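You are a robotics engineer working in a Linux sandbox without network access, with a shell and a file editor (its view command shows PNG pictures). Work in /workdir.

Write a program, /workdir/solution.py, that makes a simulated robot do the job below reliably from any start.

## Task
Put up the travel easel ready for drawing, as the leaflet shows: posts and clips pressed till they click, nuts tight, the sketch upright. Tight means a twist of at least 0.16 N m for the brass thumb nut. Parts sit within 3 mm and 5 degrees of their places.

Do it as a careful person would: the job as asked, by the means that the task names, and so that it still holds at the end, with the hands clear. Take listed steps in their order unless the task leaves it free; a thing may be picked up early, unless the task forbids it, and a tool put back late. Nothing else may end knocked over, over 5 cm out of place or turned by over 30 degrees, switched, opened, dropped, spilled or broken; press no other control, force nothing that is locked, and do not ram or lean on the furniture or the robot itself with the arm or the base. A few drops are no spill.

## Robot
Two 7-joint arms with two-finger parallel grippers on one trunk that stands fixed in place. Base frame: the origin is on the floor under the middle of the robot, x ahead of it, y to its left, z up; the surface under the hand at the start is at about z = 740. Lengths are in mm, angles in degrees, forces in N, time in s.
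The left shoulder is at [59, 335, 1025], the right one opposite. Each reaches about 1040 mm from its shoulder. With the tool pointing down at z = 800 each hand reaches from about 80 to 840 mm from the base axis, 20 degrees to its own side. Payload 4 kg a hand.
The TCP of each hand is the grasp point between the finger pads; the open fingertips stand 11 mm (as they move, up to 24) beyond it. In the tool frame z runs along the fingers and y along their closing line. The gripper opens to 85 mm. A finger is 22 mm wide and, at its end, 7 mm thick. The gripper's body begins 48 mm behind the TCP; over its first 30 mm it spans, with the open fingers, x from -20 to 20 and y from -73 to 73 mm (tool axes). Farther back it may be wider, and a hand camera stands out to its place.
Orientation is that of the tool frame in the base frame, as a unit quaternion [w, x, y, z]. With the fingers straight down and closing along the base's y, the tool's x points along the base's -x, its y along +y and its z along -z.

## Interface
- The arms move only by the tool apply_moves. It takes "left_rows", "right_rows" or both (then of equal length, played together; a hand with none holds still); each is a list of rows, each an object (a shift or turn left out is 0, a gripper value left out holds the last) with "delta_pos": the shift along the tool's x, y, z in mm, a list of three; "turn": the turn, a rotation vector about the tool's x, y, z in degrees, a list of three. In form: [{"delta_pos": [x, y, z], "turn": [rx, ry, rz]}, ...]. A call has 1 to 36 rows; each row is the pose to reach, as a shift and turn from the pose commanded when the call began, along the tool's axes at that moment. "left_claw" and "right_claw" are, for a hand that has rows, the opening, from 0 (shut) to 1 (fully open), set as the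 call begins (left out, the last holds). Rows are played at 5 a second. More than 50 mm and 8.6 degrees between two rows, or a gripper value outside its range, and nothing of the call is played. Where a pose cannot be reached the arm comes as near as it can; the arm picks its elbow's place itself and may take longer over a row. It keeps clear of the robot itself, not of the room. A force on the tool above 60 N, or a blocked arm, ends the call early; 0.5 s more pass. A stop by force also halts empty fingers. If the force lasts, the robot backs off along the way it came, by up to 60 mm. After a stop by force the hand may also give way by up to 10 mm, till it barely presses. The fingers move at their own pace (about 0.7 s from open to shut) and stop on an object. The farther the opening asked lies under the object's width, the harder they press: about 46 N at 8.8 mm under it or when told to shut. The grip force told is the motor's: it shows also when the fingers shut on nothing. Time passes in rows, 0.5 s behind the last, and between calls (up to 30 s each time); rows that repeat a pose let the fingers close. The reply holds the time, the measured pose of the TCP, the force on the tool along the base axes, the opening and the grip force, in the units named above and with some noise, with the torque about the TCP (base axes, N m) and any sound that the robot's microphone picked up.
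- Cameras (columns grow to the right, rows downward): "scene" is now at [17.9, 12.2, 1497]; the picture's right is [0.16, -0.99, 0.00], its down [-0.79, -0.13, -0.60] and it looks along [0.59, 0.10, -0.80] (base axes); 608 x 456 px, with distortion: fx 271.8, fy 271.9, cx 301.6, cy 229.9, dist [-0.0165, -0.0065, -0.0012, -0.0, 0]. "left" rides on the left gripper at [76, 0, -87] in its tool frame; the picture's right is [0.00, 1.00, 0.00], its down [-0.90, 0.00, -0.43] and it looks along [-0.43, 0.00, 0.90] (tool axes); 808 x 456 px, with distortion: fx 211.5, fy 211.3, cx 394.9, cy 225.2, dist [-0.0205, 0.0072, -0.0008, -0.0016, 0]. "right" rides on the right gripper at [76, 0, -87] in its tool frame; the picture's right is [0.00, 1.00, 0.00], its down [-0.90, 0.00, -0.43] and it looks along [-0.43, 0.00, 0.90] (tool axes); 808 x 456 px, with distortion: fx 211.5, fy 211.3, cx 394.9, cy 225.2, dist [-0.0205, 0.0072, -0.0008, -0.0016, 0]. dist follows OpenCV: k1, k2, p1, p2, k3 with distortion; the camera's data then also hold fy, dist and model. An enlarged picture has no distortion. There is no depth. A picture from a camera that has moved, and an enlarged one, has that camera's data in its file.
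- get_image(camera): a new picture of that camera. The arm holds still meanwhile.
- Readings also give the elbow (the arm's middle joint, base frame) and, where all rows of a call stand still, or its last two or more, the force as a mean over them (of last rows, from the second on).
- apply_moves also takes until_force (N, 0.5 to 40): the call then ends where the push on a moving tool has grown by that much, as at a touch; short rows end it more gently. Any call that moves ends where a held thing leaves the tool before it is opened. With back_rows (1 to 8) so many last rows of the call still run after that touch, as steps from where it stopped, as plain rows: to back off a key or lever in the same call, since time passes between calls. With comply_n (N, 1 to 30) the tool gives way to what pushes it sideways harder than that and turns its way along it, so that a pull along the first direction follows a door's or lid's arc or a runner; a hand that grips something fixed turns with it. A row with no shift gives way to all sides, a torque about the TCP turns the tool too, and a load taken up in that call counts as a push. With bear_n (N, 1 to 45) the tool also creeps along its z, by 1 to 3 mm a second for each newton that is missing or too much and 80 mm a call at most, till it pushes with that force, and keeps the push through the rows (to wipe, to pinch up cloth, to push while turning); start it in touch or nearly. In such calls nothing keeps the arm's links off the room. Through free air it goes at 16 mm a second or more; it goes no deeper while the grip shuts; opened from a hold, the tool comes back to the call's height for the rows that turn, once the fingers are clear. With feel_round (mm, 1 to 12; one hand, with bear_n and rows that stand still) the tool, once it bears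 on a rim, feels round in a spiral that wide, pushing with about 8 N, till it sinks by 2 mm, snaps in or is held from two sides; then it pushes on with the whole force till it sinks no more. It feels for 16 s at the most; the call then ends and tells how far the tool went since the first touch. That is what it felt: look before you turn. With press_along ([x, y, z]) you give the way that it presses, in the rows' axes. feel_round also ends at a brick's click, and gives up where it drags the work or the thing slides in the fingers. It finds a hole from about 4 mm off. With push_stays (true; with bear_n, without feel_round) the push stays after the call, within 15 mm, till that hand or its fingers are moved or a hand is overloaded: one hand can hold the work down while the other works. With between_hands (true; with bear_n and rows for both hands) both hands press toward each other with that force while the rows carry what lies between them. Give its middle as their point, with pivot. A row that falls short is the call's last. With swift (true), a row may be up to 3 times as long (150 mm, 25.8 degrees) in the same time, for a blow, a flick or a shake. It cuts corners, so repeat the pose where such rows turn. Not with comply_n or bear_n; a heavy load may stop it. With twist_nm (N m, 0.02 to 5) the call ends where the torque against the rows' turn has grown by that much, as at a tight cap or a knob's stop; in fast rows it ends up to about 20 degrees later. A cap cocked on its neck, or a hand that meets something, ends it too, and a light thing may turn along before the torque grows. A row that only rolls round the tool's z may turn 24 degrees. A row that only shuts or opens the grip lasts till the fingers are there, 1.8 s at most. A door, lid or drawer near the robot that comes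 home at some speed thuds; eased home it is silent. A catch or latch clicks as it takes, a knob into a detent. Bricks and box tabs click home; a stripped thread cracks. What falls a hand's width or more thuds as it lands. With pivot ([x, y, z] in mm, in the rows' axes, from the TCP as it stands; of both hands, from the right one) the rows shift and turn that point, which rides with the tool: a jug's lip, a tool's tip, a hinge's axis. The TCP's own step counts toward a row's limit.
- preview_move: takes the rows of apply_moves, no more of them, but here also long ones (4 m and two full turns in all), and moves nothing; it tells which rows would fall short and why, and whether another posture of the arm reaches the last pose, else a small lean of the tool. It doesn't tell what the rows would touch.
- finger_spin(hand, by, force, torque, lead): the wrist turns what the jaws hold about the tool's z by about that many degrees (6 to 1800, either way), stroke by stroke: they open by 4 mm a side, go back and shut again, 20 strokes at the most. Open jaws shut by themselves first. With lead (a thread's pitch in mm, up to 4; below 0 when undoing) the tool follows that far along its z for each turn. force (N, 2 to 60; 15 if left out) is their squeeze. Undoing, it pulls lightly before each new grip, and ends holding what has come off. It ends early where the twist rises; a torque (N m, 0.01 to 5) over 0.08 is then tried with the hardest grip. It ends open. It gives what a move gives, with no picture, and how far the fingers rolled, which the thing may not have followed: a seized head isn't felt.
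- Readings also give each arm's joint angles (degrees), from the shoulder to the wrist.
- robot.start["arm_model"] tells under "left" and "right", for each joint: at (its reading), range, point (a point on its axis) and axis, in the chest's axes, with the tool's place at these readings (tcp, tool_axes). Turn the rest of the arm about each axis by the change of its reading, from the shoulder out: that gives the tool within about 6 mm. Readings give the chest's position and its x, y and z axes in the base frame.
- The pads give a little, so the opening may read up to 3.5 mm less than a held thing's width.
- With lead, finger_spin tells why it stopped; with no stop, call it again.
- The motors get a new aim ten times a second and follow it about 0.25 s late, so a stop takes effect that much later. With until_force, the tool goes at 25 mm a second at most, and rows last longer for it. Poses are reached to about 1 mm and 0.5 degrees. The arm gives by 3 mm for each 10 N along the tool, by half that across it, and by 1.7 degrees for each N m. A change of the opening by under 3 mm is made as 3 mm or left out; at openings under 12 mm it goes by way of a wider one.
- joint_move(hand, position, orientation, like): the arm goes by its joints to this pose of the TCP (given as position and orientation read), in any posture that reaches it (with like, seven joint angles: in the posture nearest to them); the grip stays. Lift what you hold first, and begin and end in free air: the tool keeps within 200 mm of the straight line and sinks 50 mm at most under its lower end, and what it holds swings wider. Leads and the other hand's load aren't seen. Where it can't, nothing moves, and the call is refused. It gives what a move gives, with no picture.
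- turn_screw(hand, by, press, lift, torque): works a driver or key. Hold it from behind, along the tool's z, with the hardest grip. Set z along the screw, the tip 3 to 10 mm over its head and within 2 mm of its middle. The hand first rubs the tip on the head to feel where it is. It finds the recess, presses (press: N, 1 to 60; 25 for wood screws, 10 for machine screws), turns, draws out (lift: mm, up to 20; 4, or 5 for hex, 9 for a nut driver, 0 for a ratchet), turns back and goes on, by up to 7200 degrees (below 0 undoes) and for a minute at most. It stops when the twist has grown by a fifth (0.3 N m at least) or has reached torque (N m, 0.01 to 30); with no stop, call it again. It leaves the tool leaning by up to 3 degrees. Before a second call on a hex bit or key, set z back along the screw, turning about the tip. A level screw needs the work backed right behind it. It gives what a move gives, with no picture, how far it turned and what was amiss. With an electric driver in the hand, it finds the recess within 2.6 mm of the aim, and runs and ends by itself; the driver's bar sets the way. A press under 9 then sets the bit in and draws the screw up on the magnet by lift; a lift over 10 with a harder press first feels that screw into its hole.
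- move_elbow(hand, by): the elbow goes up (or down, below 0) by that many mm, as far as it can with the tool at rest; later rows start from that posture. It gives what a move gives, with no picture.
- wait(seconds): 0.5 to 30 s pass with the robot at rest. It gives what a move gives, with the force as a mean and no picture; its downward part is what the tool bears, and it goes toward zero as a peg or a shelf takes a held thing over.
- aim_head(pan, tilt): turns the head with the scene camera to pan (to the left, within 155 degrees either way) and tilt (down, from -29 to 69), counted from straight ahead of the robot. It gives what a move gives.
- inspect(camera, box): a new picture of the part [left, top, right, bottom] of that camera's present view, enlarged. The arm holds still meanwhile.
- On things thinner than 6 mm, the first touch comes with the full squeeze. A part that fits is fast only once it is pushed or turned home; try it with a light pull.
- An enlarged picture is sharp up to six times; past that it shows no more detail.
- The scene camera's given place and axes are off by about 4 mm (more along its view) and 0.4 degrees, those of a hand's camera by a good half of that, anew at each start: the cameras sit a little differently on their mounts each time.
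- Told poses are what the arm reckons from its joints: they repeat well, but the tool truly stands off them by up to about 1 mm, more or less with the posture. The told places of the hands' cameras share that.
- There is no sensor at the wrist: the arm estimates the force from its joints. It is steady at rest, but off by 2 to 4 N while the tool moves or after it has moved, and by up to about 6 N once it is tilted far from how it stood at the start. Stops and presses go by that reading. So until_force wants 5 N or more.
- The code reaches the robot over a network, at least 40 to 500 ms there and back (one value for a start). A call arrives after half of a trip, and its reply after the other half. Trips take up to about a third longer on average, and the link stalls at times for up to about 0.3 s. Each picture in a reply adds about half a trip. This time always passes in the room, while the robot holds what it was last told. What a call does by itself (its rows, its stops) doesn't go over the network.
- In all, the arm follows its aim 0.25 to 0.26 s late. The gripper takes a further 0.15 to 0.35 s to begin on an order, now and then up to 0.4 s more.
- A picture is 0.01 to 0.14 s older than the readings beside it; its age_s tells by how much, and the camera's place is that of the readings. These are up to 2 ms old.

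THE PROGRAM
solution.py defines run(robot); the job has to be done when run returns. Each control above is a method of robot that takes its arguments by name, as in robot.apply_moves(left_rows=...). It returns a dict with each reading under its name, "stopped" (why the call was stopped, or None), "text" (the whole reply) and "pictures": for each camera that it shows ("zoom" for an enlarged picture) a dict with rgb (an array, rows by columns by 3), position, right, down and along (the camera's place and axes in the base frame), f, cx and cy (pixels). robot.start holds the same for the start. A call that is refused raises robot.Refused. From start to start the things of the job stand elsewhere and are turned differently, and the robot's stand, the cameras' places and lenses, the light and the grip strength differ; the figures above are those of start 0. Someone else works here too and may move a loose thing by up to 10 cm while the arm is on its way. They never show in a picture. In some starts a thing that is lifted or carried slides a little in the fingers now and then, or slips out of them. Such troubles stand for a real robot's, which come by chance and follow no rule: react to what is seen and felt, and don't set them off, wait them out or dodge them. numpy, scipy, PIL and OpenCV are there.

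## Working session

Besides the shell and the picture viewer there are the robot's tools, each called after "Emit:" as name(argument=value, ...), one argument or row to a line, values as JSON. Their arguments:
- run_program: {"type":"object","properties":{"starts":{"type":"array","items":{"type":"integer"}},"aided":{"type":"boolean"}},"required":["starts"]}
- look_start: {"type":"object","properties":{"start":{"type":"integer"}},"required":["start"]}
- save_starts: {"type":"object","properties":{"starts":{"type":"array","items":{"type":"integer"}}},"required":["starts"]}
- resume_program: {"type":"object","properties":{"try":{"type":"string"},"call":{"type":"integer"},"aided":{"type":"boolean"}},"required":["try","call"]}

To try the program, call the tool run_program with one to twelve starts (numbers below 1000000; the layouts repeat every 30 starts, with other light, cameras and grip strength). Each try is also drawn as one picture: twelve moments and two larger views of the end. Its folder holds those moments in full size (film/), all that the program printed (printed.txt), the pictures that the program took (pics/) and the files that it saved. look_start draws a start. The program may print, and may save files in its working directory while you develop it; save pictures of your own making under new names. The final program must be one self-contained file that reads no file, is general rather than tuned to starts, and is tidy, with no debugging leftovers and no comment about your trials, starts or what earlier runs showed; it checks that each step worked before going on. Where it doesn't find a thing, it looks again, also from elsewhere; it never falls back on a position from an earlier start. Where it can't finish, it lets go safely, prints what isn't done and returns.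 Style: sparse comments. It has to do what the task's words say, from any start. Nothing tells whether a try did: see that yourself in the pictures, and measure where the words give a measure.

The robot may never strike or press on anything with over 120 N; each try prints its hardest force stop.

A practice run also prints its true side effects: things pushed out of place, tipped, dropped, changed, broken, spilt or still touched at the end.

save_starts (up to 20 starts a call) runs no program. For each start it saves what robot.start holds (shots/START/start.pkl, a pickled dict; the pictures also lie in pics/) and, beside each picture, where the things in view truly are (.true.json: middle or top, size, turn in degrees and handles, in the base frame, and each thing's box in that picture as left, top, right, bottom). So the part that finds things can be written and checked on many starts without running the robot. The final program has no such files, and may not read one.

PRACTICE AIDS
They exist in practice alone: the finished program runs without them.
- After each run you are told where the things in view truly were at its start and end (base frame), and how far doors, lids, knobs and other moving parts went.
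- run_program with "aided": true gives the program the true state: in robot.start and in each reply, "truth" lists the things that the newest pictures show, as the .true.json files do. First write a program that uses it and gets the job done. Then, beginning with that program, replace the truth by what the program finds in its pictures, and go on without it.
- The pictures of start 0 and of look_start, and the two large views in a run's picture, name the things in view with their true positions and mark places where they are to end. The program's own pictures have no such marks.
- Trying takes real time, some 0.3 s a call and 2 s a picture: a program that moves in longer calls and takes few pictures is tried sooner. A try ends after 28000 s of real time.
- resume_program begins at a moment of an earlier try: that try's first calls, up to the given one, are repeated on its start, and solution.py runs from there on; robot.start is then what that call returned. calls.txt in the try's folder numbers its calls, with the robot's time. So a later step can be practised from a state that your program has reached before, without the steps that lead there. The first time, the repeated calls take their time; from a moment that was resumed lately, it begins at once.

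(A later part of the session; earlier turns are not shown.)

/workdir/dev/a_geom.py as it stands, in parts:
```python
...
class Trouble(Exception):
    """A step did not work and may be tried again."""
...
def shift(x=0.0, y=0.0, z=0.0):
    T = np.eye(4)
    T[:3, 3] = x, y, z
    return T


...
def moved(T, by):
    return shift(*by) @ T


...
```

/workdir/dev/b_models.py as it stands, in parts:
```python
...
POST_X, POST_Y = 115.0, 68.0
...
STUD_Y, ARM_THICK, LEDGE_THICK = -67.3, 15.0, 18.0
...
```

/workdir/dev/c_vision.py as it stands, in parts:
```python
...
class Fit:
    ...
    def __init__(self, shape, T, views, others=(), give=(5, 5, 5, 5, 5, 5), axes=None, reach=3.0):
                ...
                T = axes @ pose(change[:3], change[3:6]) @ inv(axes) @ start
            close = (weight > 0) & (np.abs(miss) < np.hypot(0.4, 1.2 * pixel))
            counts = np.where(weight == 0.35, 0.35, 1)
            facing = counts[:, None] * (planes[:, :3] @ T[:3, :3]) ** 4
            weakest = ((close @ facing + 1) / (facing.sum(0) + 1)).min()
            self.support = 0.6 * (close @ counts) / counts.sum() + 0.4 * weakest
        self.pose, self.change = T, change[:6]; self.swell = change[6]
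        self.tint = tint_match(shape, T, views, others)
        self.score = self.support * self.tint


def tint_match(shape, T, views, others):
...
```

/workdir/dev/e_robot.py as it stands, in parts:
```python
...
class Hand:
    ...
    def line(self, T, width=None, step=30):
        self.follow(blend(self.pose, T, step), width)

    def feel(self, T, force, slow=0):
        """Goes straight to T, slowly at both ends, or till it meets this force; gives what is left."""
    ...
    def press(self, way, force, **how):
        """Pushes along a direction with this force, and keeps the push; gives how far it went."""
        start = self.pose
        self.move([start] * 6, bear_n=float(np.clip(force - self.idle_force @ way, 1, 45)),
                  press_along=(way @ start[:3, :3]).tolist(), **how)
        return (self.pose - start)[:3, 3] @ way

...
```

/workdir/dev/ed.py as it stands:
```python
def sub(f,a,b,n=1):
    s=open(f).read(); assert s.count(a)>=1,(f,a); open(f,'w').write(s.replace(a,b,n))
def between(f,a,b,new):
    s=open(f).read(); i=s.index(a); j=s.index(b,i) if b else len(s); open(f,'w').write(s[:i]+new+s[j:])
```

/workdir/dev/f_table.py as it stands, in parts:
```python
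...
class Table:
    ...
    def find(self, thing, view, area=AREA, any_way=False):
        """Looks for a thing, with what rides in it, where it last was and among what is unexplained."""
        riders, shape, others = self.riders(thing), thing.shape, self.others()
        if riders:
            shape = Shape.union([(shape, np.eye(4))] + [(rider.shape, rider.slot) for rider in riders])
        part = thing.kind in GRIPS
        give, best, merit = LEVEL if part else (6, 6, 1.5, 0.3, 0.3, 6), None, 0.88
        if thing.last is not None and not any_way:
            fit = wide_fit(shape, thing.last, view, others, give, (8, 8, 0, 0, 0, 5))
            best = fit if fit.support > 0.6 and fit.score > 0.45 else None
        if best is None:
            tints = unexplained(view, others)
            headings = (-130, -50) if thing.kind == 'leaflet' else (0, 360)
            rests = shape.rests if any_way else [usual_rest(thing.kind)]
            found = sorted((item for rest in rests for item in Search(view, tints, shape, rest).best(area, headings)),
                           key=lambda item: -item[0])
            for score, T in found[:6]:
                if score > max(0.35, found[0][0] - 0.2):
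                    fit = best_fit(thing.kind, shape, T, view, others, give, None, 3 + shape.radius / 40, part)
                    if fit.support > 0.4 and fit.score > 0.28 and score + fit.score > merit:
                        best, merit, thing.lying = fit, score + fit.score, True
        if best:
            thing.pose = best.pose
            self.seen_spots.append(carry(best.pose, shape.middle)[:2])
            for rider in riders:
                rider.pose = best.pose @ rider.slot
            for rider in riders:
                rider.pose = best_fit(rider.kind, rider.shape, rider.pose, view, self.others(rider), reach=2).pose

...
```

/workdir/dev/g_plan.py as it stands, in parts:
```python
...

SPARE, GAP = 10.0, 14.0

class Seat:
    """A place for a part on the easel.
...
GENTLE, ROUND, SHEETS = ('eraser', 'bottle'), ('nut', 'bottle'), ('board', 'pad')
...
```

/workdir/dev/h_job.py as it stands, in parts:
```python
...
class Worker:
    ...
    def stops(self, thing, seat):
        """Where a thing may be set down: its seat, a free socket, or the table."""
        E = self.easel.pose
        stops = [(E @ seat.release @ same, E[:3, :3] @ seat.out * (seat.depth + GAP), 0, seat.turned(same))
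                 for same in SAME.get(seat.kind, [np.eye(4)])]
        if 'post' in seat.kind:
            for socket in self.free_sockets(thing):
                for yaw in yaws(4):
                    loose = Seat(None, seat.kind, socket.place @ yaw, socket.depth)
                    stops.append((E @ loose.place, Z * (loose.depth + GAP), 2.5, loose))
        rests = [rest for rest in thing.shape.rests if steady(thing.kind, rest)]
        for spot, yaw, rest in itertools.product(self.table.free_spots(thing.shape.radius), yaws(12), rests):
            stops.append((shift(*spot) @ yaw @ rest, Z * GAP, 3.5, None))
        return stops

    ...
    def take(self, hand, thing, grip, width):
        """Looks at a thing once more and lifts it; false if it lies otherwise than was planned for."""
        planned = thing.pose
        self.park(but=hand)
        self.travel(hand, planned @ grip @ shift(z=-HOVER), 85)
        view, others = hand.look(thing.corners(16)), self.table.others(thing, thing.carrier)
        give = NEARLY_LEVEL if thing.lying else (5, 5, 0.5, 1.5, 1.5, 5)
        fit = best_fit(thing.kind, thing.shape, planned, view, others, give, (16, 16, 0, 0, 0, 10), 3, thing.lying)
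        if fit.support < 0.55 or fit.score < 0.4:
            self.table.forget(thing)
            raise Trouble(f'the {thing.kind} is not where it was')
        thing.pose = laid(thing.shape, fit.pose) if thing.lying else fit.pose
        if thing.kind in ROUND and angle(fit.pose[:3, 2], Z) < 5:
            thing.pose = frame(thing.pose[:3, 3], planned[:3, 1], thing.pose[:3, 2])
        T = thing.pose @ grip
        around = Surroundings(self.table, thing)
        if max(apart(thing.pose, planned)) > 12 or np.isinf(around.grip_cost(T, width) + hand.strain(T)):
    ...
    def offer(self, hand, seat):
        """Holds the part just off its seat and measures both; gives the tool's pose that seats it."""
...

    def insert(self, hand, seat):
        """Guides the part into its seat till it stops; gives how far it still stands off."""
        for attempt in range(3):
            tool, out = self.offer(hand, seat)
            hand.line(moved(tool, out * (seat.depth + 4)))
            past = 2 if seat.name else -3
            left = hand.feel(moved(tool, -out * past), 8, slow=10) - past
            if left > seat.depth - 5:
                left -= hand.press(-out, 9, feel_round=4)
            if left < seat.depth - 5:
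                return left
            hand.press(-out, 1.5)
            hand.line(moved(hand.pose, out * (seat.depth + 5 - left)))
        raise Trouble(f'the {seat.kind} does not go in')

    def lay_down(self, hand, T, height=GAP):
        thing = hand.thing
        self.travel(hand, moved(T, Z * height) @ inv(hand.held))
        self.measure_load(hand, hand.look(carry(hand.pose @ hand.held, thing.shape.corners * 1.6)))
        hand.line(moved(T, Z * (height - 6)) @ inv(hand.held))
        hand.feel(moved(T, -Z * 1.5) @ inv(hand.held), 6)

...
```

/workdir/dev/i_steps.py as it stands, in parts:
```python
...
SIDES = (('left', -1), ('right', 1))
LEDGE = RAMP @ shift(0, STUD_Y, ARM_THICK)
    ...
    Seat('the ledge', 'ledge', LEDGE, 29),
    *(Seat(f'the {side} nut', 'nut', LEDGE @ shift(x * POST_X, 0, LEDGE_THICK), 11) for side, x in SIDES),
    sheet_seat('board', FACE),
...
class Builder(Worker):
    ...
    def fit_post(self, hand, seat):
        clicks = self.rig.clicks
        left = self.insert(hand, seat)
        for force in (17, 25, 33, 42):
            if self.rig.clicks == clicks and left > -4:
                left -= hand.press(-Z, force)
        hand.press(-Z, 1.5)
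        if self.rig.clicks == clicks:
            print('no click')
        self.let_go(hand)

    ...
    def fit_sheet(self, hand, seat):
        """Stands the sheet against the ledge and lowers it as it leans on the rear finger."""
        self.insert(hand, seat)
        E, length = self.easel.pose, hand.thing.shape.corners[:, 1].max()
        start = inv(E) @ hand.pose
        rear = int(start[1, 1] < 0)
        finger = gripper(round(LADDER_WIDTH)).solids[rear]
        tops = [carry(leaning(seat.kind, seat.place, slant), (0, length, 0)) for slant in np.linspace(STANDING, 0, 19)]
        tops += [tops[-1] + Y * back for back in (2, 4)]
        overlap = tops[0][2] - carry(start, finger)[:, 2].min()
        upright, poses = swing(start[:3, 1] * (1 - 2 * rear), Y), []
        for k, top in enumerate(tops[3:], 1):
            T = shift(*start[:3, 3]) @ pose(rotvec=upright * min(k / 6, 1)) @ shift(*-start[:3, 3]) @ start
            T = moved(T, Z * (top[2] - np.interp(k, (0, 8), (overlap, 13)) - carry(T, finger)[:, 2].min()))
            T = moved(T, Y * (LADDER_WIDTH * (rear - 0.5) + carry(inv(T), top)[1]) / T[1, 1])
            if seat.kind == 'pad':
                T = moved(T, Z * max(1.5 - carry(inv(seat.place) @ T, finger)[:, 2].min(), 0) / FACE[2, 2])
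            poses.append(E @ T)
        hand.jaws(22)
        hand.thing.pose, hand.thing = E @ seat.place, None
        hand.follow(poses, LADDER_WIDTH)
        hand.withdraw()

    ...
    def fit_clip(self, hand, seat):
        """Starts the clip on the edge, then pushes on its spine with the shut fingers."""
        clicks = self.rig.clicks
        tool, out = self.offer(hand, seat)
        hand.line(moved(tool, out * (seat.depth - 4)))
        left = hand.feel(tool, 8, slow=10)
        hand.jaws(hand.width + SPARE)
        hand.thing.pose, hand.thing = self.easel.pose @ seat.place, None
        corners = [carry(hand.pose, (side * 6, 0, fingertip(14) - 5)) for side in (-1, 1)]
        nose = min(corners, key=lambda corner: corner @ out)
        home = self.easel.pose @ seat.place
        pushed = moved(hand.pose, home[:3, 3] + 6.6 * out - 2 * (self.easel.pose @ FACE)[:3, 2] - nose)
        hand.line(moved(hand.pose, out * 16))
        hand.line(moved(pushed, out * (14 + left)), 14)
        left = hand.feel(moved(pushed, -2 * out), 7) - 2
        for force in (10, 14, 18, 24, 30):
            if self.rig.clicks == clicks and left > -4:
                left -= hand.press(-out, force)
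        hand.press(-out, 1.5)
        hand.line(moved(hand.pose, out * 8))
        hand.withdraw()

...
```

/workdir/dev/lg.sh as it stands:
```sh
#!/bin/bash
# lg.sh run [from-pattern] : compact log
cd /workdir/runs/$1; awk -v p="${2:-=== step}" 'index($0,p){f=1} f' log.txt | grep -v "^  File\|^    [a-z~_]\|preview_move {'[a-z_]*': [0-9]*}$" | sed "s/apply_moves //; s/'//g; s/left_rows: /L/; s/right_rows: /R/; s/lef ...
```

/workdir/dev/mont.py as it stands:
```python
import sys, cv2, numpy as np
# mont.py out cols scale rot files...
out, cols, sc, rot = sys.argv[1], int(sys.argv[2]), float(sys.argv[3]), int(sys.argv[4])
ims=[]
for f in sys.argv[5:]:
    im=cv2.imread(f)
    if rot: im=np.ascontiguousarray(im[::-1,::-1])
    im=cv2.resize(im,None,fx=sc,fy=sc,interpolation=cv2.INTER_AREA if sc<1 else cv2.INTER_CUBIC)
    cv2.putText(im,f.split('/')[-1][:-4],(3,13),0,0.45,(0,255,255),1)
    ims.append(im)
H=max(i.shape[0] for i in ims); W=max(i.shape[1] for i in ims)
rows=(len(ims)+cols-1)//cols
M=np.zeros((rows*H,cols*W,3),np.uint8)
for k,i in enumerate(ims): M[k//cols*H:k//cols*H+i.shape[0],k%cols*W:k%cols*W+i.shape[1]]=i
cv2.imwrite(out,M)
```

View /tmp/a.png

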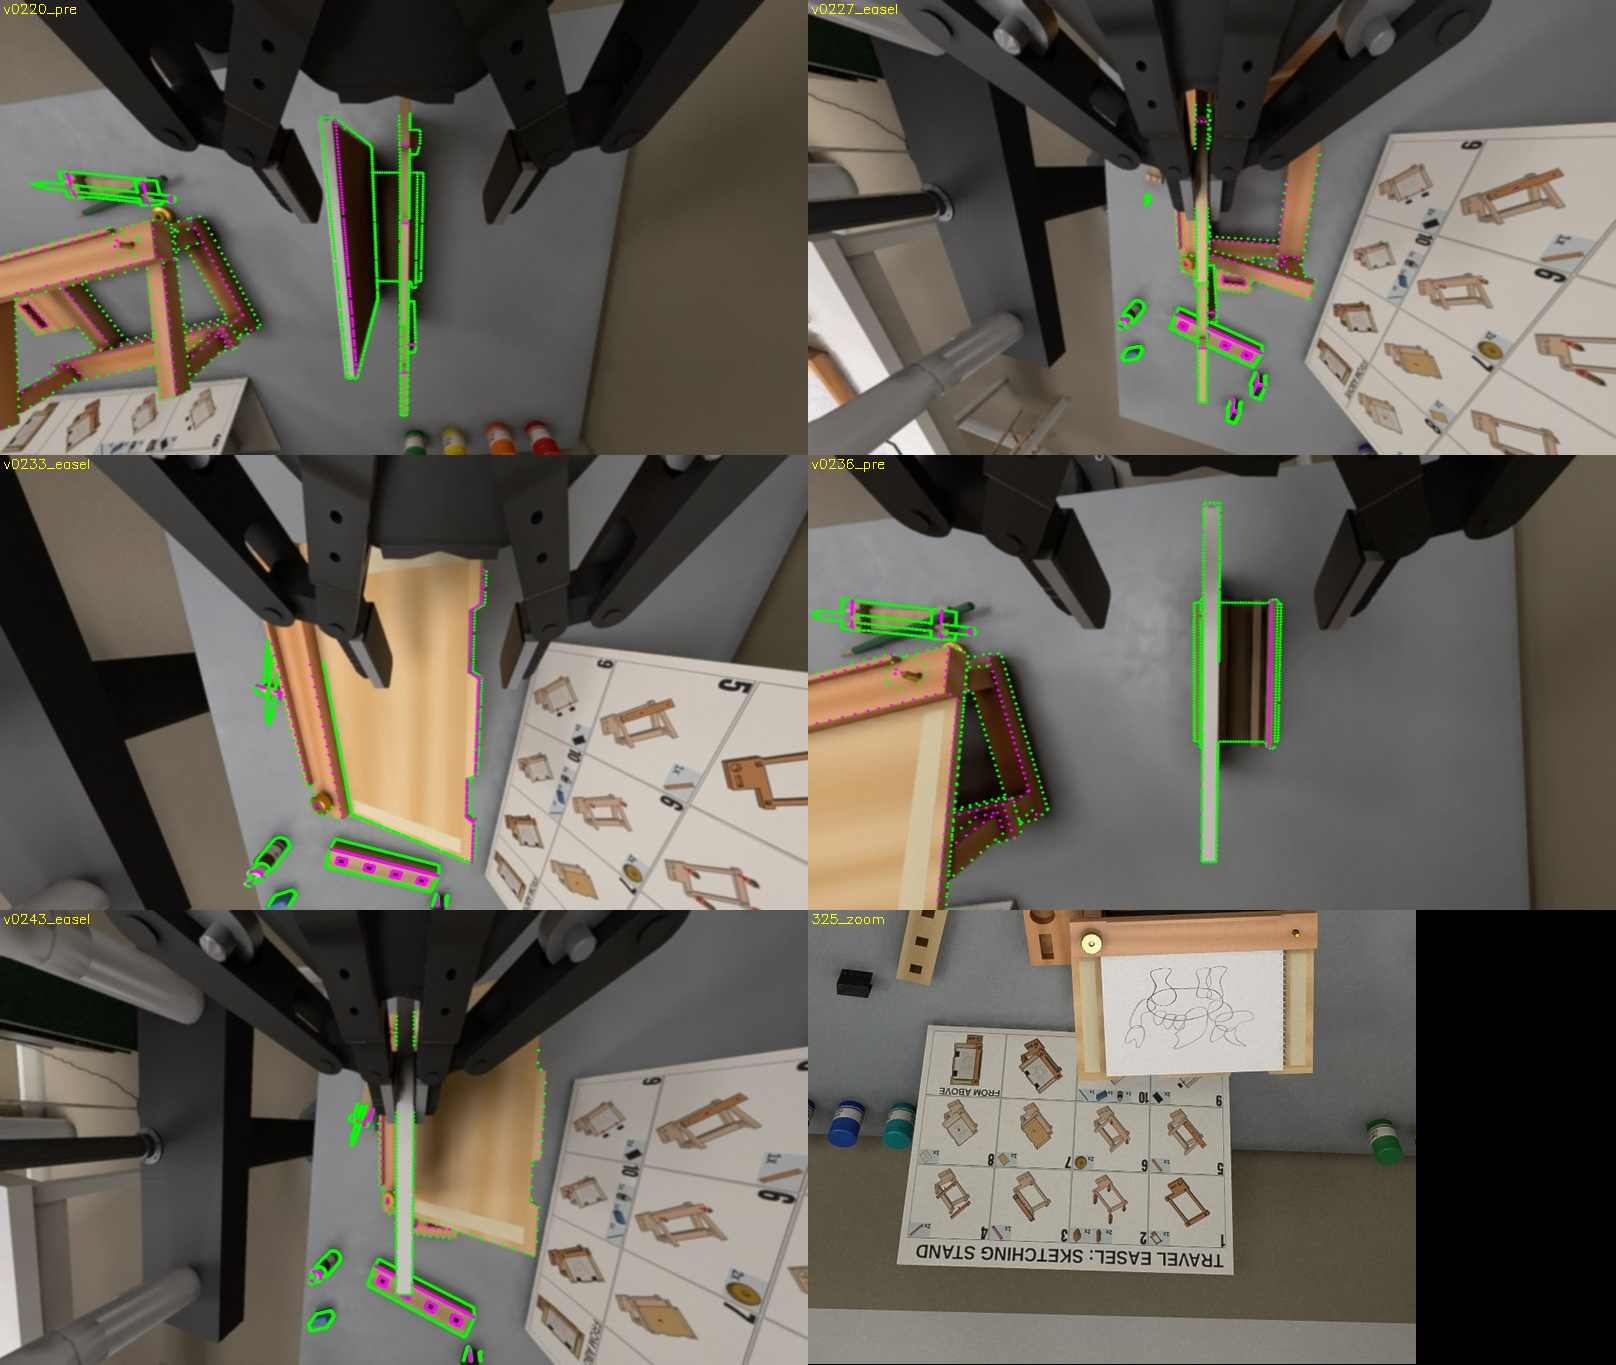

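```bash
cd /workdir/runs && paste <(sed -n '170,192p' 018_start1/calls.txt) <(sed -n '170,192p' 019_start1/calls.txt); head -3 019_start1/calls.txt; ls 019_start1/film; cd ../dev; python3 mont.py /tmp/a.png 4 0.66 0 ../runs/019_start1/film/*.png
```

```text
170 349.6 s move_elbow	170 348.7 s move_elbow
171 349.9 s preview_move	171 349.1 s preview_move
172 354.7 s apply_moves	172 353.8 s apply_moves
173 355.0 s inspect	173 354.1 s inspect
174 357.1 s apply_moves	174 356.2 s apply_moves
175 360.6 s apply_moves	175 359.8 s apply_moves
176 362.1 s apply_moves	176 361.2 s apply_moves
177 363.8 s apply_moves	177 362.9 s apply_moves
178 364.4 s preview_move	178 363.5 s preview_move
179 369.0 s apply_moves	179 368.1 s apply_moves
180 369.3 s inspect	180 368.4 s inspect
181 371.1 s apply_moves	181 370.1 s apply_moves
182 373.6 s apply_moves	182 372.7 s apply_moves
183 436.5 s finger_spin	183 395.1 s finger_spin
184 507.9 s finger_spin	184 397.4 s finger_spin
185 556.6 s finger_spin	185 399.7 s finger_spin
186 558.0 s apply_moves	186 401.2 s apply_moves
187 559.9 s apply_moves	187 403.2 s apply_moves
188 560.2 s inspect	188 403.5 s inspect
189 561.4 s preview_move	189 404.8 s preview_move
190 566.4 s apply_moves	190 405.2 s preview_move
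191 568.5 s apply_moves	191 405.6 s preview_move
192 569.9 s move_elbow	192 406.0 s preview_move
1 0.5 s inspect
2 1.0 s inspect
3 1.6 s preview_move
00_301s.png
01_320s.png
02_337s.png
03_356s.png
04_395s.png
05_417s.png
06_506s.png
07_578s.png
08_617s.png
09_653s.png
10_690s.png
11_721s.png
```

View /workdir/runs/019_start1/film.png

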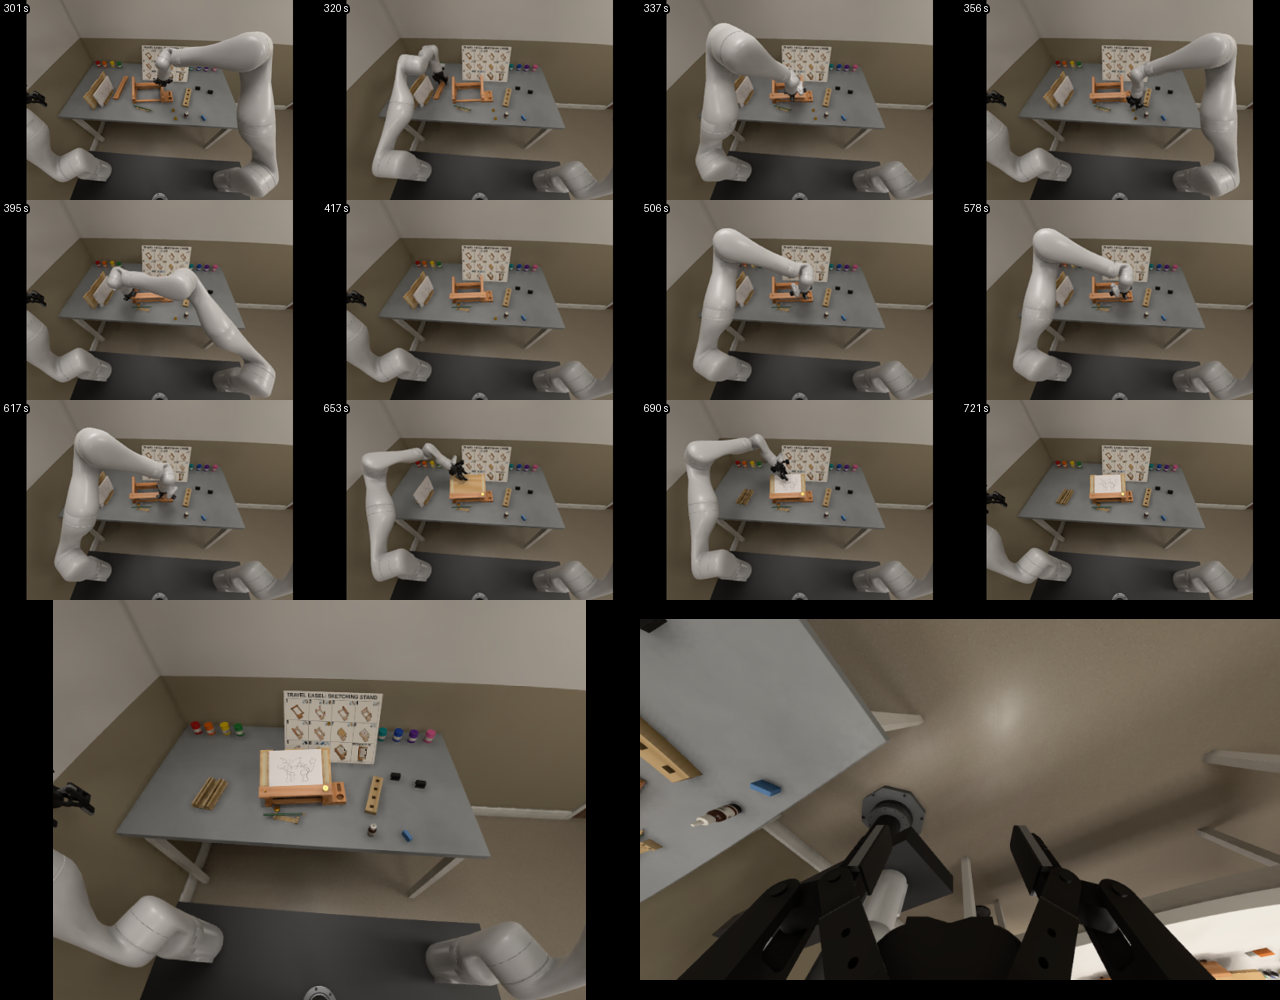

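```bash
cd /workdir/dev && python3 - <<'E'
from ed import *
sub('i_steps.py',"solids[rear]","solids[1 - rear]")
sub('c_vision.py',"        self.score = self.support * self.tint\n","        self.score = self.support * self.tint\n        self.good = self.support > 0.55 and self.tint > 0.3\n")
sub('f_table.py',"best = fit if fit.support > 0.6 and fit.score > 0.45 else None","best = fit if fit.good else None")
sub('h_job.py',"if fit.support < 0.55 or fit.score < 0.4:","if not fit.good:")
between('h_job.py','    def insert(self','    def lay_down','''    def insert(self, hand, seat):
        """Guides the part into its seat till it stops; gives how far it still stands off."""
        past = 2 if seat.name else 0
        past = 8 if seat.kind in GENTLE else past
        for _ in range(3):
            tool, out = self.offer(hand, seat)
            hand.line(moved(tool, out * (seat.depth + 4)))
            left = hand.feel(moved(tool, -out * past), 8, slow=10) - past
            if left > SEATED and seat.kind not in SHEETS:
                left -= hand.press(-out, 9, feel_round=4)
                hand.press(-out, 1.5)
            if left < SEATED or seat.kind in SHEETS and left < 8:
                return left
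            hand.line(moved(hand.pose, out * (seat.depth + 5 - left)), step=6)
        raise Trouble(f'the {seat.kind} does not go in')

''')
sub('g_plan.py',"SPARE, GAP = 10.0, 14.0","SPARE, GAP, SEATED = 10.0, 14.0, 2.8")
sub('h_job.py',"loose = Seat(None, seat.kind, socket.place @ yaw, socket.depth)","loose = Seat(None, seat.kind, socket.place @ yaw @ shift(z=3), socket.depth - 3)")
sub('i_steps.py',"""    *(Seat(f'the {side} nut', 'nut', LEDGE @ shift(x * POST_X, 0, LEDGE_THICK), 11) for side, x in SIDES),""",
"""    *(Seat(f'the {side} nut', 'nut', LEDGE @ shift(x * POST_X, 0, LEDGE_THICK), 5, None,
           LEDGE @ shift(x * POST_X, 0, LEDGE_THICK + 6)) for side, x in SIDES),""")
sub('i_steps.py',"""        tool, out = self.offer(hand, seat)
        hand.line(moved(tool, out * (seat.depth + 4)))
        hand.feel(moved(tool, out * (seat.depth - 6)), 6, slow=10)
""","""        self.insert(hand, seat)
""")
sub('i_steps.py',"for force in (10, 14, 18, 24, 30):","for force in (10, 14, 18, 24):")
E
python3 build.py dev
```

```text
1798 lines
```

Emit:
run_program(
  starts=[0,9,11,24],
)

```text
start 0: the program ran to its end; ended at 1119 s after 416 calls; force stops 0; side effects: none; picture: runs/020_start0/film.png
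truly, at the start (base frame, mm): travel easel base middle [603.0, 119.0, 751.0], turned -97.0 degrees; easel cross rail middle [567.0, 327.0, 746.0], turned -1.0 degrees; sloping easel arm middle [392.0, -270.0, 762.0], turned 171.0 degrees; sloping easel arm middle [564.0, -154.0, 762.0], turned -91.0 degrees; easel ledge middle [553.0, 392.0, 752.0], turned 3.0 degrees; notched plywood board middle [518.0, 534.0, 824.0], turned -6.0 degrees; spiral drawing pad middle [512.0, 480.0, 820.0], turned -6.0 degrees; green drafting pencil middle [439.0, 185.0, 756.0], turned -84.0 degrees; blue gum eraser middle [705.0, -315.0, 753.0], turned -159.0 degrees; sealed sepia bottle middle [493.0, -360.0, 776.0], turned 12.0 degrees; short easel post middle [507.0, -276.0, 750.0], turned 178.0 degrees; short easel post middle [437.0, 12.0, 750.0], turned 104.0 degrees; tall easel post middle [556.0, -215.0, 804.0], turned 0.0 degrees; tall easel post middle [604.0, -215.0, 804.0], turned -90.0 degrees; brass thumb nut middle [430.0, -136.0, 746.0], turned 179.0 degrees; brass thumb nut middle [449.0, -60.0, 746.0], turned -145.0 degrees
truly, at the end (base frame, mm): travel easel base middle [587.0, 119.0, 751.0], turned -97.0 degrees; easel cross rail middle [660.0, 147.0, 798.0], turned -97.0 degrees; sloping easel arm middle [598.0, 270.0, 845.0], turned -97.0 degrees; sloping easel arm middle [571.0, 41.0, 845.0], turned -97.0 degrees; easel ledge middle [517.0, 163.0, 820.0], turned -97.0 degrees; notched plywood board middle [612.0, 153.0, 850.0], turned -97.0 degrees; spiral drawing pad middle [603.0, 154.0, 859.0], turned -97.0 degrees; green drafting pencil middle [502.0, 166.0, 824.0], turned -97.0 degrees; blue gum eraser middle [556.0, -19.0, 763.0], turned 173.0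 degrees; sealed sepia bottle middle [505.0, -13.0, 784.0], turned -18.0 degrees; short easel post middle [511.0, 48.0, 774.0], turned -97.0 degrees; short easel post middle [537.0, 277.0, 774.0], turned -96.0 degrees; tall easel post middle [672.0, 261.0, 806.0], turned -97.0 degrees; tall easel post middle [646.0, 33.0, 806.0], turned -97.0 degrees; brass thumb nut middle [527.0, 278.0, 832.0], turned -126.0 degrees; brass thumb nut middle [501.0, 50.0, 832.0], turned 108.0 degrees
the left short post: the short post did not come between the fingers
the pencil: the pencil did not come between the fingers
on easel: 17, calls 416, real 1415 s

start 9: the program ran to its end; ended at 8 s after 5 calls; force stops 1, the hardest at 80 N; side effects: none; picture: runs/020_start9/film.png
truly, at the start (base frame, mm): travel easel base middle [564.0, -39.0, 751.0], turned -80.0 degrees; easel cross rail middle [520.0, 175.0, 746.0], turned 0.0 degrees; sloping easel arm middle [528.0, -250.0, 762.0], turned -90.0 degrees; sloping easel arm middle [477.0, -483.0, 762.0], turned -110.0 degrees; easel ledge middle [610.0, 235.0, 752.0], turned 1.0 degrees; notched plywood board middle [470.0, 402.0, 824.0], turned 5.0 degrees; spiral drawing pad middle [474.0, 348.0, 820.0], turned 5.0 degrees; green drafting pencil middle [361.0, -12.0, 756.0], turned -125.0 degrees; blue gum eraser middle [332.0, -436.0, 753.0], turned -91.0 degrees; sealed sepia bottle middle [330.0, -313.0, 776.0], turned -106.0 degrees; short easel post middle [417.0, -288.0, 750.0], turned 116.0 degrees; short easel post middle [647.0, -311.0, 750.0], turned 173.0 degrees; tall easel post middle [506.0, -365.0, 804.0], turned 0.0 degrees; tall easel post middle [554.0, -365.0, 804.0], turned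 -90.0 degrees; brass thumb nut middle [302.0, -117.0, 746.0], turned -142.0 degrees; brass thumb nut middle [376.0, -247.0, 746.0], turned -105.0 degrees
truly, at the end (base frame, mm): travel easel base middle [564.0, -39.0, 751.0], turned -80.0 degrees; easel cross rail middle [520.0, 175.0, 746.0], turned 0.0 degrees; sloping easel arm middle [528.0, -250.0, 762.0], turned -90.0 degrees; sloping easel arm middle [477.0, -483.0, 762.0], turned -110.0 degrees; easel ledge middle [610.0, 235.0, 752.0], turned 1.0 degrees; notched plywood board middle [470.0, 402.0, 824.0], turned 5.0 degrees; spiral drawing pad middle [474.0, 348.0, 820.0], turned 5.0 degrees; green drafting pencil middle [361.0, -12.0, 756.0], turned -125.0 degrees; blue gum eraser middle [332.0, -436.0, 753.0], turned -91.0 degrees; sealed sepia bottle middle [330.0, -313.0, 776.0], turned -106.0 degrees; short easel post middle [417.0, -288.0, 750.0], turned 116.0 degrees; short easel post middle [647.0, -311.0, 750.0], turned 173.0 degrees; tall easel post middle [506.0, -365.0, 804.0], turned 0.0 degrees; tall easel post middle [554.0, -365.0, 804.0], turned -90.0 degrees; brass thumb nut middle [302.0, -117.0, 746.0], turned -142.0 degrees; brass thumb nut middle [376.0, -247.0, 746.0], turned -105.0 degrees
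^^^
  File "solution.py", line 1647, in run
    builder.take_stock()
    ~~~~~~~~~~~~~~~~~~^^
  File "solution.py", line 1775, in _traced_stock
    _stock(self); _dump(self, 'stock')
    ~~~~~~^^^^^^
  File "solution.py", line 1319, in take_stock
    view = self.overview()
  File "solution.py", line 1297, in overview
    self.park()
    ~~~~~~~~~^^
  File "solution.py", line 1293, in park
    self.travel(hand, hand.home, 85)
    ~~~~~~~~~~~^^^^^^^^^^^^^^^^^^^^^
  File "solution.py", line 1285, in travel
    return hand.follow(path, width)
           ~~~~~~~~~~~^^^^^^^^^^^^^
  File "solution.py", line 862, in follow
    raise Trouble(f'the {self.name} hand stopped short: {stopped}')
<run_path>.Trouble: the left hand stopped short: stopped in row 9 (left hand): the force on the tool passed its limit at 80 N (the readings are from after the stop); the commanded pose is now the measured one

on easel: 0, calls 5, real 9 s

start 11: the program ran to its end; ended at 190 s after 130 calls; force stops 0; side effects: none; picture: runs/020_start11/film.png
truly, at the start (base frame, mm): travel easel base middle [552.0, 45.0, 751.0], turned -89.0 degrees; easel cross rail middle [480.0, 272.0, 746.0], turned 2.0 degrees; sloping easel arm middle [373.0, 113.0, 762.0], turned 3.0 degrees; sloping easel arm middle [559.0, -181.0, 762.0], turned -94.0 degrees; easel ledge middle [515.0, 338.0, 752.0], turned 2.0 degrees; notched plywood board middle [483.0, 505.0, 824.0], turned 28.0 degrees; spiral drawing pad middle [507.0, 456.0, 820.0], turned 28.0 degrees; green drafting pencil middle [425.0, 29.0, 756.0], turned -89.0 degrees; blue gum eraser middle [541.0, -378.0, 753.0], turned 105.0 degrees; sealed sepia bottle middle [701.0, -55.0, 776.0], turned -91.0 degrees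; short easel post middle [823.0, -130.0, 750.0], turned -70.0 degrees; short easel post middle [780.0, -182.0, 750.0], turned -73.0 degrees; tall easel post middle [534.0, -275.0, 804.0], turned -5.0 degrees; tall easel post middle [582.0, -279.0, 804.0], turned -95.0 degrees; brass thumb nut middle [634.0, -345.0, 746.0], turned -154.0 degrees; brass thumb nut middle [693.0, 117.0, 746.0], turned 56.0 degrees
truly, at the end (base frame, mm): travel easel base middle [553.0, 46.0, 751.0], turned -89.0 degrees; easel cross rail middle [480.0, 272.0, 746.0], turned 2.0 degrees; sloping easel arm middle [373.0, 113.0, 762.0], turned 3.0 degrees; sloping easel arm middle [559.0, -181.0, 762.0], turned -94.0 degrees; easel ledge middle [515.0, 338.0, 752.0], turned 2.0 degrees; notched plywood board middle [483.0, 505.0, 824.0], turned 28.0 degrees; spiral drawing pad middle [507.0, 456.0, 820.0], turned 28.0 degrees; green drafting pencil middle [425.0, 29.0, 756.0], turned -89.0 degrees; blue gum eraser middle [541.0, -378.0, 753.0], turned 105.0 degrees; sealed sepia bottle middle [701.0, -55.0, 776.0], turned -91.0 degrees; short easel post middle [823.0, -130.0, 750.0], turned -70.0 degrees; short easel post middle [483.0, 196.0, 774.0], turned -89.0 degrees; tall easel post middle [619.0, 198.0, 806.0], turned -89.0 degrees; tall easel post middle [622.0, -32.0, 806.0], turned -90.0 degrees; brass thumb nut middle [634.0, -345.0, 746.0], turned -154.0 degrees; brass thumb nut middle [693.0, 117.0, 746.0], turned 56.0 degrees
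the right short post: the short post cannot be gripped
the right short post: the short post cannot be gripped
the right short post: the short post cannot be gripped
the right short post: the short post cannot be gripped
the right short post: the short post cannot be gripped
the right short post: the short post cannot be gripped
on easel: 3, calls 130, real 184 s

start 24: the program ran to its end; ended at 731 s after 465 calls; force stops 0; side effects: none; picture: runs/020_start24/film.png
truly, at the start (base frame, mm): travel easel base middle [420.0, 9.0, 751.0], turned -90.0 degrees; easel cross rail middle [450.0, 226.0, 746.0], turned 6.0 degrees; sloping easel arm middle [401.0, -194.0, 762.0], turned -87.0 degrees; sloping easel arm middle [447.0, -248.0, 762.0], turned -90.0 degrees; easel ledge middle [428.0, 294.0, 752.0], turned 0.0 degrees; notched plywood board middle [515.0, 430.0, 824.0], turned -20.0 degrees; spiral drawing pad middle [496.0, 379.0, 820.0], turned -20.0 degrees; green drafting pencil middle [266.0, 41.0, 756.0], turned -104.0 degrees; blue gum eraser middle [505.0, -467.0, 753.0], turned 95.0 degrees; sealed sepia bottle middle [418.0, -470.0, 776.0], turned 7.0 degrees; short easel post middle [253.0, -85.0, 750.0], turned -18.0 degrees; short easel post middle [577.0, -87.0, 750.0], turned -97.0 degrees; tall easel post middle [431.0, -344.0, 804.0], turned 12.0 degrees; tall easel post middle [478.0, -334.0, 804.0], turned -78.0 degrees; brass thumb nut middle [576.0, 48.0, 746.0], turned -171.0 degrees; brass thumb nut middle [563.0, -172.0, 746.0], turned -63.0 degrees
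truly, at the end (base frame, mm): travel easel base middle [417.0, 10.0, 751.0], turned -92.0 degrees; easel cross rail middle [487.0, 44.0, 798.0], turned -92.0 degrees; sloping easel arm middle [407.0, -69.0, 845.0], turned -92.0 degrees; sloping easel arm middle [416.0, 161.0, 845.0], turned -92.0 degrees; easel ledge middle [344.0, 48.0, 820.0], turned -92.0 degrees; notched plywood board middle [515.0, 430.0, 824.0], turned -20.0 degrees; spiral drawing pad middle [496.0, 379.0, 820.0], turned -20.0 degrees; green drafting pencil middle [266.0, 41.0, 756.0], turned -104.0 degrees; blue gum eraser middle [505.0, -467.0, 753.0], turned 95.0 degrees; sealed sepia bottle middle [418.0, -470.0, 776.0], turned 7.0 degrees; short easel post middle [346.0, -66.0, 774.0], turned -92.0 degrees; short easel post middle [355.0, 163.0, 774.0], turned -92.0 degrees; tall easel post middle [482.0, -72.0, 806.0], turned -92.0 degrees; tall easel post middle [491.0, 158.0, 806.0], turned -92.0 degrees; brass thumb nut middle [576.0, 48.0, 746.0], turned -171.0 degrees; brass thumb nut middle [563.0, -171.0, 746.0], turned -70.0 degrees
the right short post: the left hand stopped short: None
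the left nut: joint_move was refused: it found no way there; nothing moved
the left nut: joint_move was refused: it found no way there; nothing moved
the left nut: joint_move was refused: it found no way there; nothing moved
the left nut: joint_move was refused: it found no way there; nothing moved
the left nut: joint_move was refused: it found no way there; nothing moved
the left nut: joint_move was refused: it found no way there; nothing moved
on easel: 8, calls 459, real 680 s
```

```bash
cd /workdir/dev && ./lg.sh 020_start0 "=== step 11" 215 | grep -v "^> \(measure\|let_go\|put\)\|preview\|     easel\|move_elbow" | sed 's/ j\[[-0-9,]*\]//; s/ t[0-9]* p/ p/' | head -150
```

```text
=== step 11 the pad call 244 real 1037
   plan pad at [514. 493. 746.] cost 0.9 0.0s [(0, 1, L, 15, 0.1, 0.8)]
> take left pad  
   #246 {L14, claw: 1.0} p[490.1,491.3,960.0] F[-0.8,-1.8,-0.2] w84.8 g0.1
   #248 {L5, claw: 0.22} p[499.2,479.0,922.9] F[-1.4,-1.4,-0.1] w18.8 g0.1
   #249 {L13, until_force: 9} p[506.6,478.4,891.6] F[-0.9,-2.1,0.7] w18.8 g0.1
     feel left -0.2
   #250 {L1, claw: 0.0} p[506.7,478.5,891.8] F[-0.7,-2.3,1.0] w8.8 g45.8
   #251 {L5} p[506.9,477.9,927.1] F[-0.9,-1.5,-3.9] w8.8 g45.5
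     fits 0.34/0.05 0.79/0.39 0.49/0.37 0.56/0.40
     took True [-32.6  -5.3 142.3] r[-89.1 -12.  -11.7]
> insert left the pad
   #253 {L18} p[585.7,159.8,997.9] F[-0.6,-0.8,-1.9] w8.8 g45.7
   #254 {L2} p[587.7,161.5,999.7] F[-1.4,-1.0,-1.9] w8.8 g45.5
     fits 0.99/0.44
     held [-32.6  -5.4 142.2] r[-89.1 -11.9 -11.7]
     fits 0.98/0.99
   #256 {L2} p[587.7,161.3,990.6] F[-1.2,-0.4,-2.7] w8.8 g45.9
   #257 {L15, until_force: 8} p[588.0,160.7,969.8] F[-0.5,-2.3,3.1] w8.8 g45.6
     feel left 2.2
   #258 {L1, claw: 0.26} p[588.1,160.7,969.7] F[-0.6,-2.6,0.2] w22.4 g0.4
   #259 {L19, claw: 0.71} p[662.1,153.1,909.5] F[-2.5,-3.1,-0.1] w60.4 g0.0
   #260 {L6} p[664.2,170.5,977.3] F[-3.6,-2.3,-0.7] w60.4 g0.0
> check left pad the pad
     fits 0.91/0.98
     fits 0.91/0.98 0.96/0.93
     check [ 1.1  0.1 -0.9 -0.1 -0.2  0. ] 0.96 0.93
=== step 12 the left clip call 261 real 1093
   plan clip at [ 728. -117.  765.] cost 7.2 0.1s [(0, 198, L, 45, 2.2, 1.1), (198, 2, L, 75, 0.3, 0.2)]
   plan clip at [ 797. -198.  765.] cost 6.9 0.1s [(0, 26, R, 30, 0.5, 2.7), (26, 1, L, 75, 0.1, 0.0)]
> take right clip  
   #263 {L18, claw: 1.0} p[289.1,679.4,1011.3] F[-0.2,-2.7,-2.0] w85.2 g0.0
   #265 {R21, claw: 1.0} p[715.9,-209.1,855.3] F[1.0,0.6,1.3] w85.2 g0.2
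   #266 {R2} p[717.6,-211.5,856.4] F[0.8,0.2,1.5] w85.2 g0.0
   #267 {R4, claw: 1.0} p[760.2,-164.1,841.4] F[0.3,1.5,0.0] w85.2 g0.0
   #269 {R5, claw: 0.59} p[768.4,-182.2,808.2] F[0.3,-1.2,0.5] w50.4 g0.0
   #270 {R13, until_force: 9} p[781.0,-192.8,780.5] F[0.2,0.3,0.4] w50.4 g0.2
     feel left -0.1
   #271 {R1, claw: 0.0} p[781.1,-192.8,780.8] F[0.3,0.3,0.4] w40.0 g45.6
   #272 {R5} p[780.6,-193.0,815.6] F[0.6,1.2,0.1] w40.0 g45.7
     fits 0.39/0.81 1.00/0.97 0.39/0.89 0.40/0.84
     took True [-5.1 -0.1 21.5] r[-90.9  90.8 -52.1]
> lay_down right 
   #274 {R18} p[424.2,-30.2,778.0] F[1.0,-1.7,-0.5] w40.0 g45.4
     fits 0.99/0.52
     held [-5.  -0.  20.6] r[-90.7  90.4 -52.4]
   #276 {R2} p[424.3,-28.8,770.5] F[-1.5,-0.9,-1.1] w40.0 g45.3
   #277 {R8, until_force: 6} p[424.3,-29.9,763.4] F[0.2,-2.2,3.4] w40.0 g45.0
     feel left 2.3
   #278 {R1, claw: 0.59} p[424.3,-29.9,763.4] F[0.6,-1.6,-0.6] w50.0 g0.2
   #279 {R6} p[457.0,-85.1,789.6] F[2.1,-1.1,-0.6] w50.0 g0.1
   plan clip at [416. -15. 750.] cost 0.2 0.0s [(0, 1, L, 75, 0.1, 0.0)]
> take left clip  
   #281 {R21, claw: 1.0} p[303.2,-622.6,993.9] F[0.0,0.3,0.8] w85.2 g0.0
   #282 {R2} p[306.4,-623.2,990.5] F[0.7,-0.9,-0.7] w85.2 g0.1
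   #283 {R4, claw: 1.0} p[290.1,-679.7,1010.2] F[0.3,-0.5,0.6] w85.2 g0.0
   #285 {L21, claw: 1.0} p[433.4,-43.4,833.4] F[-1.8,-1.8,-0.6] w85.2 g0.1
   #286 {L2} p[432.6,-43.9,837.6] F[-0.9,-2.4,-0.6] w85.2 g0.0
   #288 {L5, claw: 0.59} p[426.2,-31.4,800.9] F[0.6,-2.0,0.3] w50.4 g0.1
   #289 {L12, until_force: 9} p[421.4,-21.5,771.7] F[-0.5,-4.7,1.8] w50.4 g0.2
     feel left 0.3
   #290 {L1, claw: 0.0} p[421.5,-21.6,771.9] F[-0.4,-4.5,1.8] w40.0 g45.6
   #291 {L5} p[421.6,-21.5,806.8] F[-1.1,-1.5,-1.4] w40.0 g45.6
     fits 1.00/0.95
     took True [-0.9 -0.  24.1] r[-119.4 -119.7   15.3]
   #293 {L19} p[735.3,204.3,932.1] F[-1.5,-0.8,0.1] w40.0 g45.9
     fits 0.99/0.98
     held [ 0.1  0.1 23.2] r[-119.3 -119.6   15.5]
     fits 0.80/0.85 0.80/0.78 0.43/0.84 0.54/0.85
   #295 {L2} p[718.4,206.1,923.1] F[-1.4,-1.8,-0.2] w40.0 g46.1
   #296 {L15, until_force: 8} p[700.3,208.6,914.8] F[-2.2,-1.2,0.8] w40.0 g46.0
     feel left 0.1
   #297 {L1, claw: 0.59} p[700.5,208.4,914.4] F[-0.7,-1.8,-0.8] w50.0 g0.1
   #298 {L2} p[715.0,206.4,920.7] F[-2.8,-2.0,-1.8] w50.0 g0.2
   #299 {L2, claw: 0.16} p[717.6,206.5,915.3] F[-1.7,-2.3,-0.6] w14.0 g0.1
   #300 {L9, until_force: 7} p[707.2,207.8,910.4] F[0.9,-0.9,-0.8] w14.0 g0.1 STOP stopped in row 8 (left hand): the force on the tool changed by as much as was asked; the commanded po
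     feel left 4.4
   #301 {L6, bear_n: 8.45, press_along: [-0.97, -0.0, 0.24]} p[704.3,209.6,910.4] F[6.8,-2.1,1.8] w14.0 g0.1
   #302 {L6, bear_n: 12.45, press_along: [-0.97, -0.0, 0.24]} p[699.5,210.8,909.9] F[8.8,0.2,3.8] w13.6 g0.0
   #303 {L6, bear_n: 1.0, press_along: [-0.97, -0.0, 0.23]} p[701.5,208.2,907.6] F[0.4,0.3,0.4] w14.0 g0.0
   #304 {L2} p[707.6,207.2,910.1] F[-2.3,-1.4,-0.4] w14.0 g0.1
   #305 {L6} p[694.6,208.9,980.0] F[-1.4,-2.7,-2.1] w14.0 g0.1
> check left clip the left clip
     fits 0.18/0.54 0.57/0.73 0.45/0.78 0.42/0.74
     fits 0.18/0.54 0.57/0.73 0.45/0.78 0.42/0.74 0.98/0.96
     check [ 0.1  0.3  1.2 -1.  -0.   0.3] 0.98 0.96
=== step 13 the right clip call 306 real 1194
   plan clip at [ 728. -117.  765.] cost 7.2 0.1s [(0, 255, R, 30, 0.7, 2.1), (255, 2, R, 90, 0.2, 0.8)]
> take right clip  
   #308 {L18, claw: 1.0} p[289.2,679.4,1009.4] F[-1.4,-1.6,-0.2] w85.2 g0.1
   #311 {R21, claw: 1.0} p[588.5,-238.4,879.7] F[0.3,0.4,-0.2] w85.2 g0.0
   #312 {R8, claw: 1.0} p[677.6,-106.3,841.2] F[1.1,-0.8,0.1] w85.2 g0.1
   #314 {R5, claw: 0.59} p[693.6,-110.5,808.6] F[0.5,-1.4,0.0] w50.0 g0.0
   #315 {R13, until_force: 9} p[709.1,-114.1,779.8] F[1.8,0.1,1.5] w50.0 g0.0
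     feel left -0.7
   #316 {R1, claw: 0.0} p[709.1,-114.0,780.1] F[2.0,0.1,1.5] w40.0 g45.4
   #317 {R5} p[708.8,-113.6,815.1] F[0.9,-0.2,2.1] w40.0 g45.4
     fits 1.00/0.96
     took True [-5.7  0.1 21. ] r[-46.8 -46.6  81.3]
> lay_down right 
   #319 {R21} p[589.8,-348.4,806.3] F[0.4,-2.4,-0.9] w40.0 g45.5
   #320 {R3} p[590.4,-347.7,777.9] F[0.6,-1.0,-1.3] w40.0 g44.7
     fits 1.00/0.61
     held [-5.5  0.  20.2] r[-47.2 -47.   81.1]
   #322 {R2} p[589.4,-348.4,770.9] F[1.4,-2.1,0.6] w40.0 g45.2
   #323 {R8, until_force: 6} p[590.1,-348.0,763.6] F[-0.1,-1.5,2.6] w40.0 g45.5
     feel left 2.2
   #324 {R1, claw: 0.59} p[590.2,-347.8,761.6] F[0.8,-1.7,-1.3] w50.0 g0.0
   #325 {R6} p[591.1,-412.0,789.7] F[0.8,-1.3,-0.5] w50.0 g0.0
   plan clip at [ 590. -332.  750.] cost 1.0 0.0s [(0, 2, R, 90, 0.2, 0.8)]
> take right clip  
   #327 {R21, claw: 1.0} p[589.8,-354.4,833.6] F[0.9,-2.1,-0.3] w85.2 g0.0
   #328 {R6, claw: 1.0} p[590.5,-343.5,841.5] F[2.3,-0.9,1.3] w85.2 g0.1
   #330 {R5, claw: 0.59} p[589.2,-338.9,804.5] F[-1.0,-2.5,-0.1] w50.0 g0.1
   #331 {R13, until_force: 9} p[590.3,-336.5,772.9] F[1.3,-3.0,1.9] w50.0 g0.1
     feel left 0.5
   #332 {R1, claw: 0.0} p[590.1,-336.6,772.8] F[0.2,-2.5,0.1] w40.0 g45.9
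   #333 {R5} p[590.4,-335.9,807.8] F[0.0,-0.7,0.4] w40.0 g46.3
     fits 1.00/0.58
     took True [-3.3  0.  23.6] r[  0.2  -0.3 -89.9]
   #335 {R21} p[715.5,79.9,930.4] F[-0.2,-0.8,0.9] w40.0 g45.6
     fits 0.98/0.99
     held [-3.2  0.  22.9] r[  0.    0.  -90.1]
     fits 0.90/0.75 0.87/0.76 0.69/0.67 0.69/0.72
   #337 {R2} p[696.1,82.5,922.9] F[0.9,-0.5,-0.8] w40.0 g45.8
   #338 {R15, until_force: 8} p[678.7,84.0,914.2] F[0.7,-3.2,2.2] w40.0 g45.6
     feel left 0.4
   #339 {R1, claw: 0.59} p[678.6,83.9,913.1] F[0.4,-0.1,0.8] w50.0 g0.1
   #340 {R2} p[692.6,83.2,919.5] F[0.2,-0.9,-0.6] w50.0 g0.1
   #341 {R2, claw: 0.16} p[693.8,82.1,915.2] F[-1.0,0.5,-0.6] w14.0 g0.0
   #342 {R9, until_force: 7} p[682.1,83.7,909.9] F[4.9,-0.8,0.7] w14.0 g0.1
     feel left 3.8
   #343 {R6, bear_n: 8.81, press_along: [-1.0, 0.01, -0.01]} p[680.5,82.8,910.1] F[8.3,-2.3,2.2] w14.0 g0.5
   #344 {R6, bear_n: 12.81, press_along: [-1.0, 0.01, -0.01]} p[675.9,81.9,909.8] F[7.9,-1.3,4.2] w14.0 g0.4
   #345 {R6, bear_n: 16.81, press_along: [-1.0, 0.02, -0.01]} p[669.6,82.0,909.6] F[11.5,-4.8,7.1] w14.0 g0.0
   #346 {R6, bear_n: 1.0, press_along: [-1.0, 0.02, -0.02]} p[672.8,85.4,905.0] F[0.6,-1.9,-0.1] w14.0 g0.1
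   #347 {R2} p[679.8,83.8,908.7] F[0.7,-1.1,-0.7] w14.0 g0.0
   #348 {R6} p[650.5,87.8,972.4] F[0.4,-1.2,0.1] w14.0 g0.0
> check right clip the right clip
     fits 0.10/0.39 0.74/0.67 0.59/0.53 0.39/0.65
     fits 0.10/0.39 0.74/0.67 0.59/0.53 0.39/0.65 0.94/0.93
     check [ 0.4  1.8 -0.4 -0.8 -0.1  0. ] 0.94 0.93
=== step 14 the eraser call 349 real 1301
   plan eraser at [ 710. -309.  740.] cost 0.0 0.0s [(0, 1, R, 0, 0.0, 0.0)]
> take right eraser  
   #351 {R19, claw: 1.0} p[709.9,-310.1,849.7] F[0.1,0.0,1.6] w84.8 g0.0
   #353 {R5, claw: 0.59} p[705.1,-313.7,810.0] F[-1.9,0.3,-1.0] w50.0 g0.2
   #354 {R12, until_force: 9} p[705.3,-313.3,779.2] F[-0.1,-1.5,-0.8] w50.0 g0.1
     feel left 0.5
   #355 {R1, claw: 0.42} p[705.3,-313.3,779.6] F[-0.3,-1.5,-0.3] w39.2 g11.9
```

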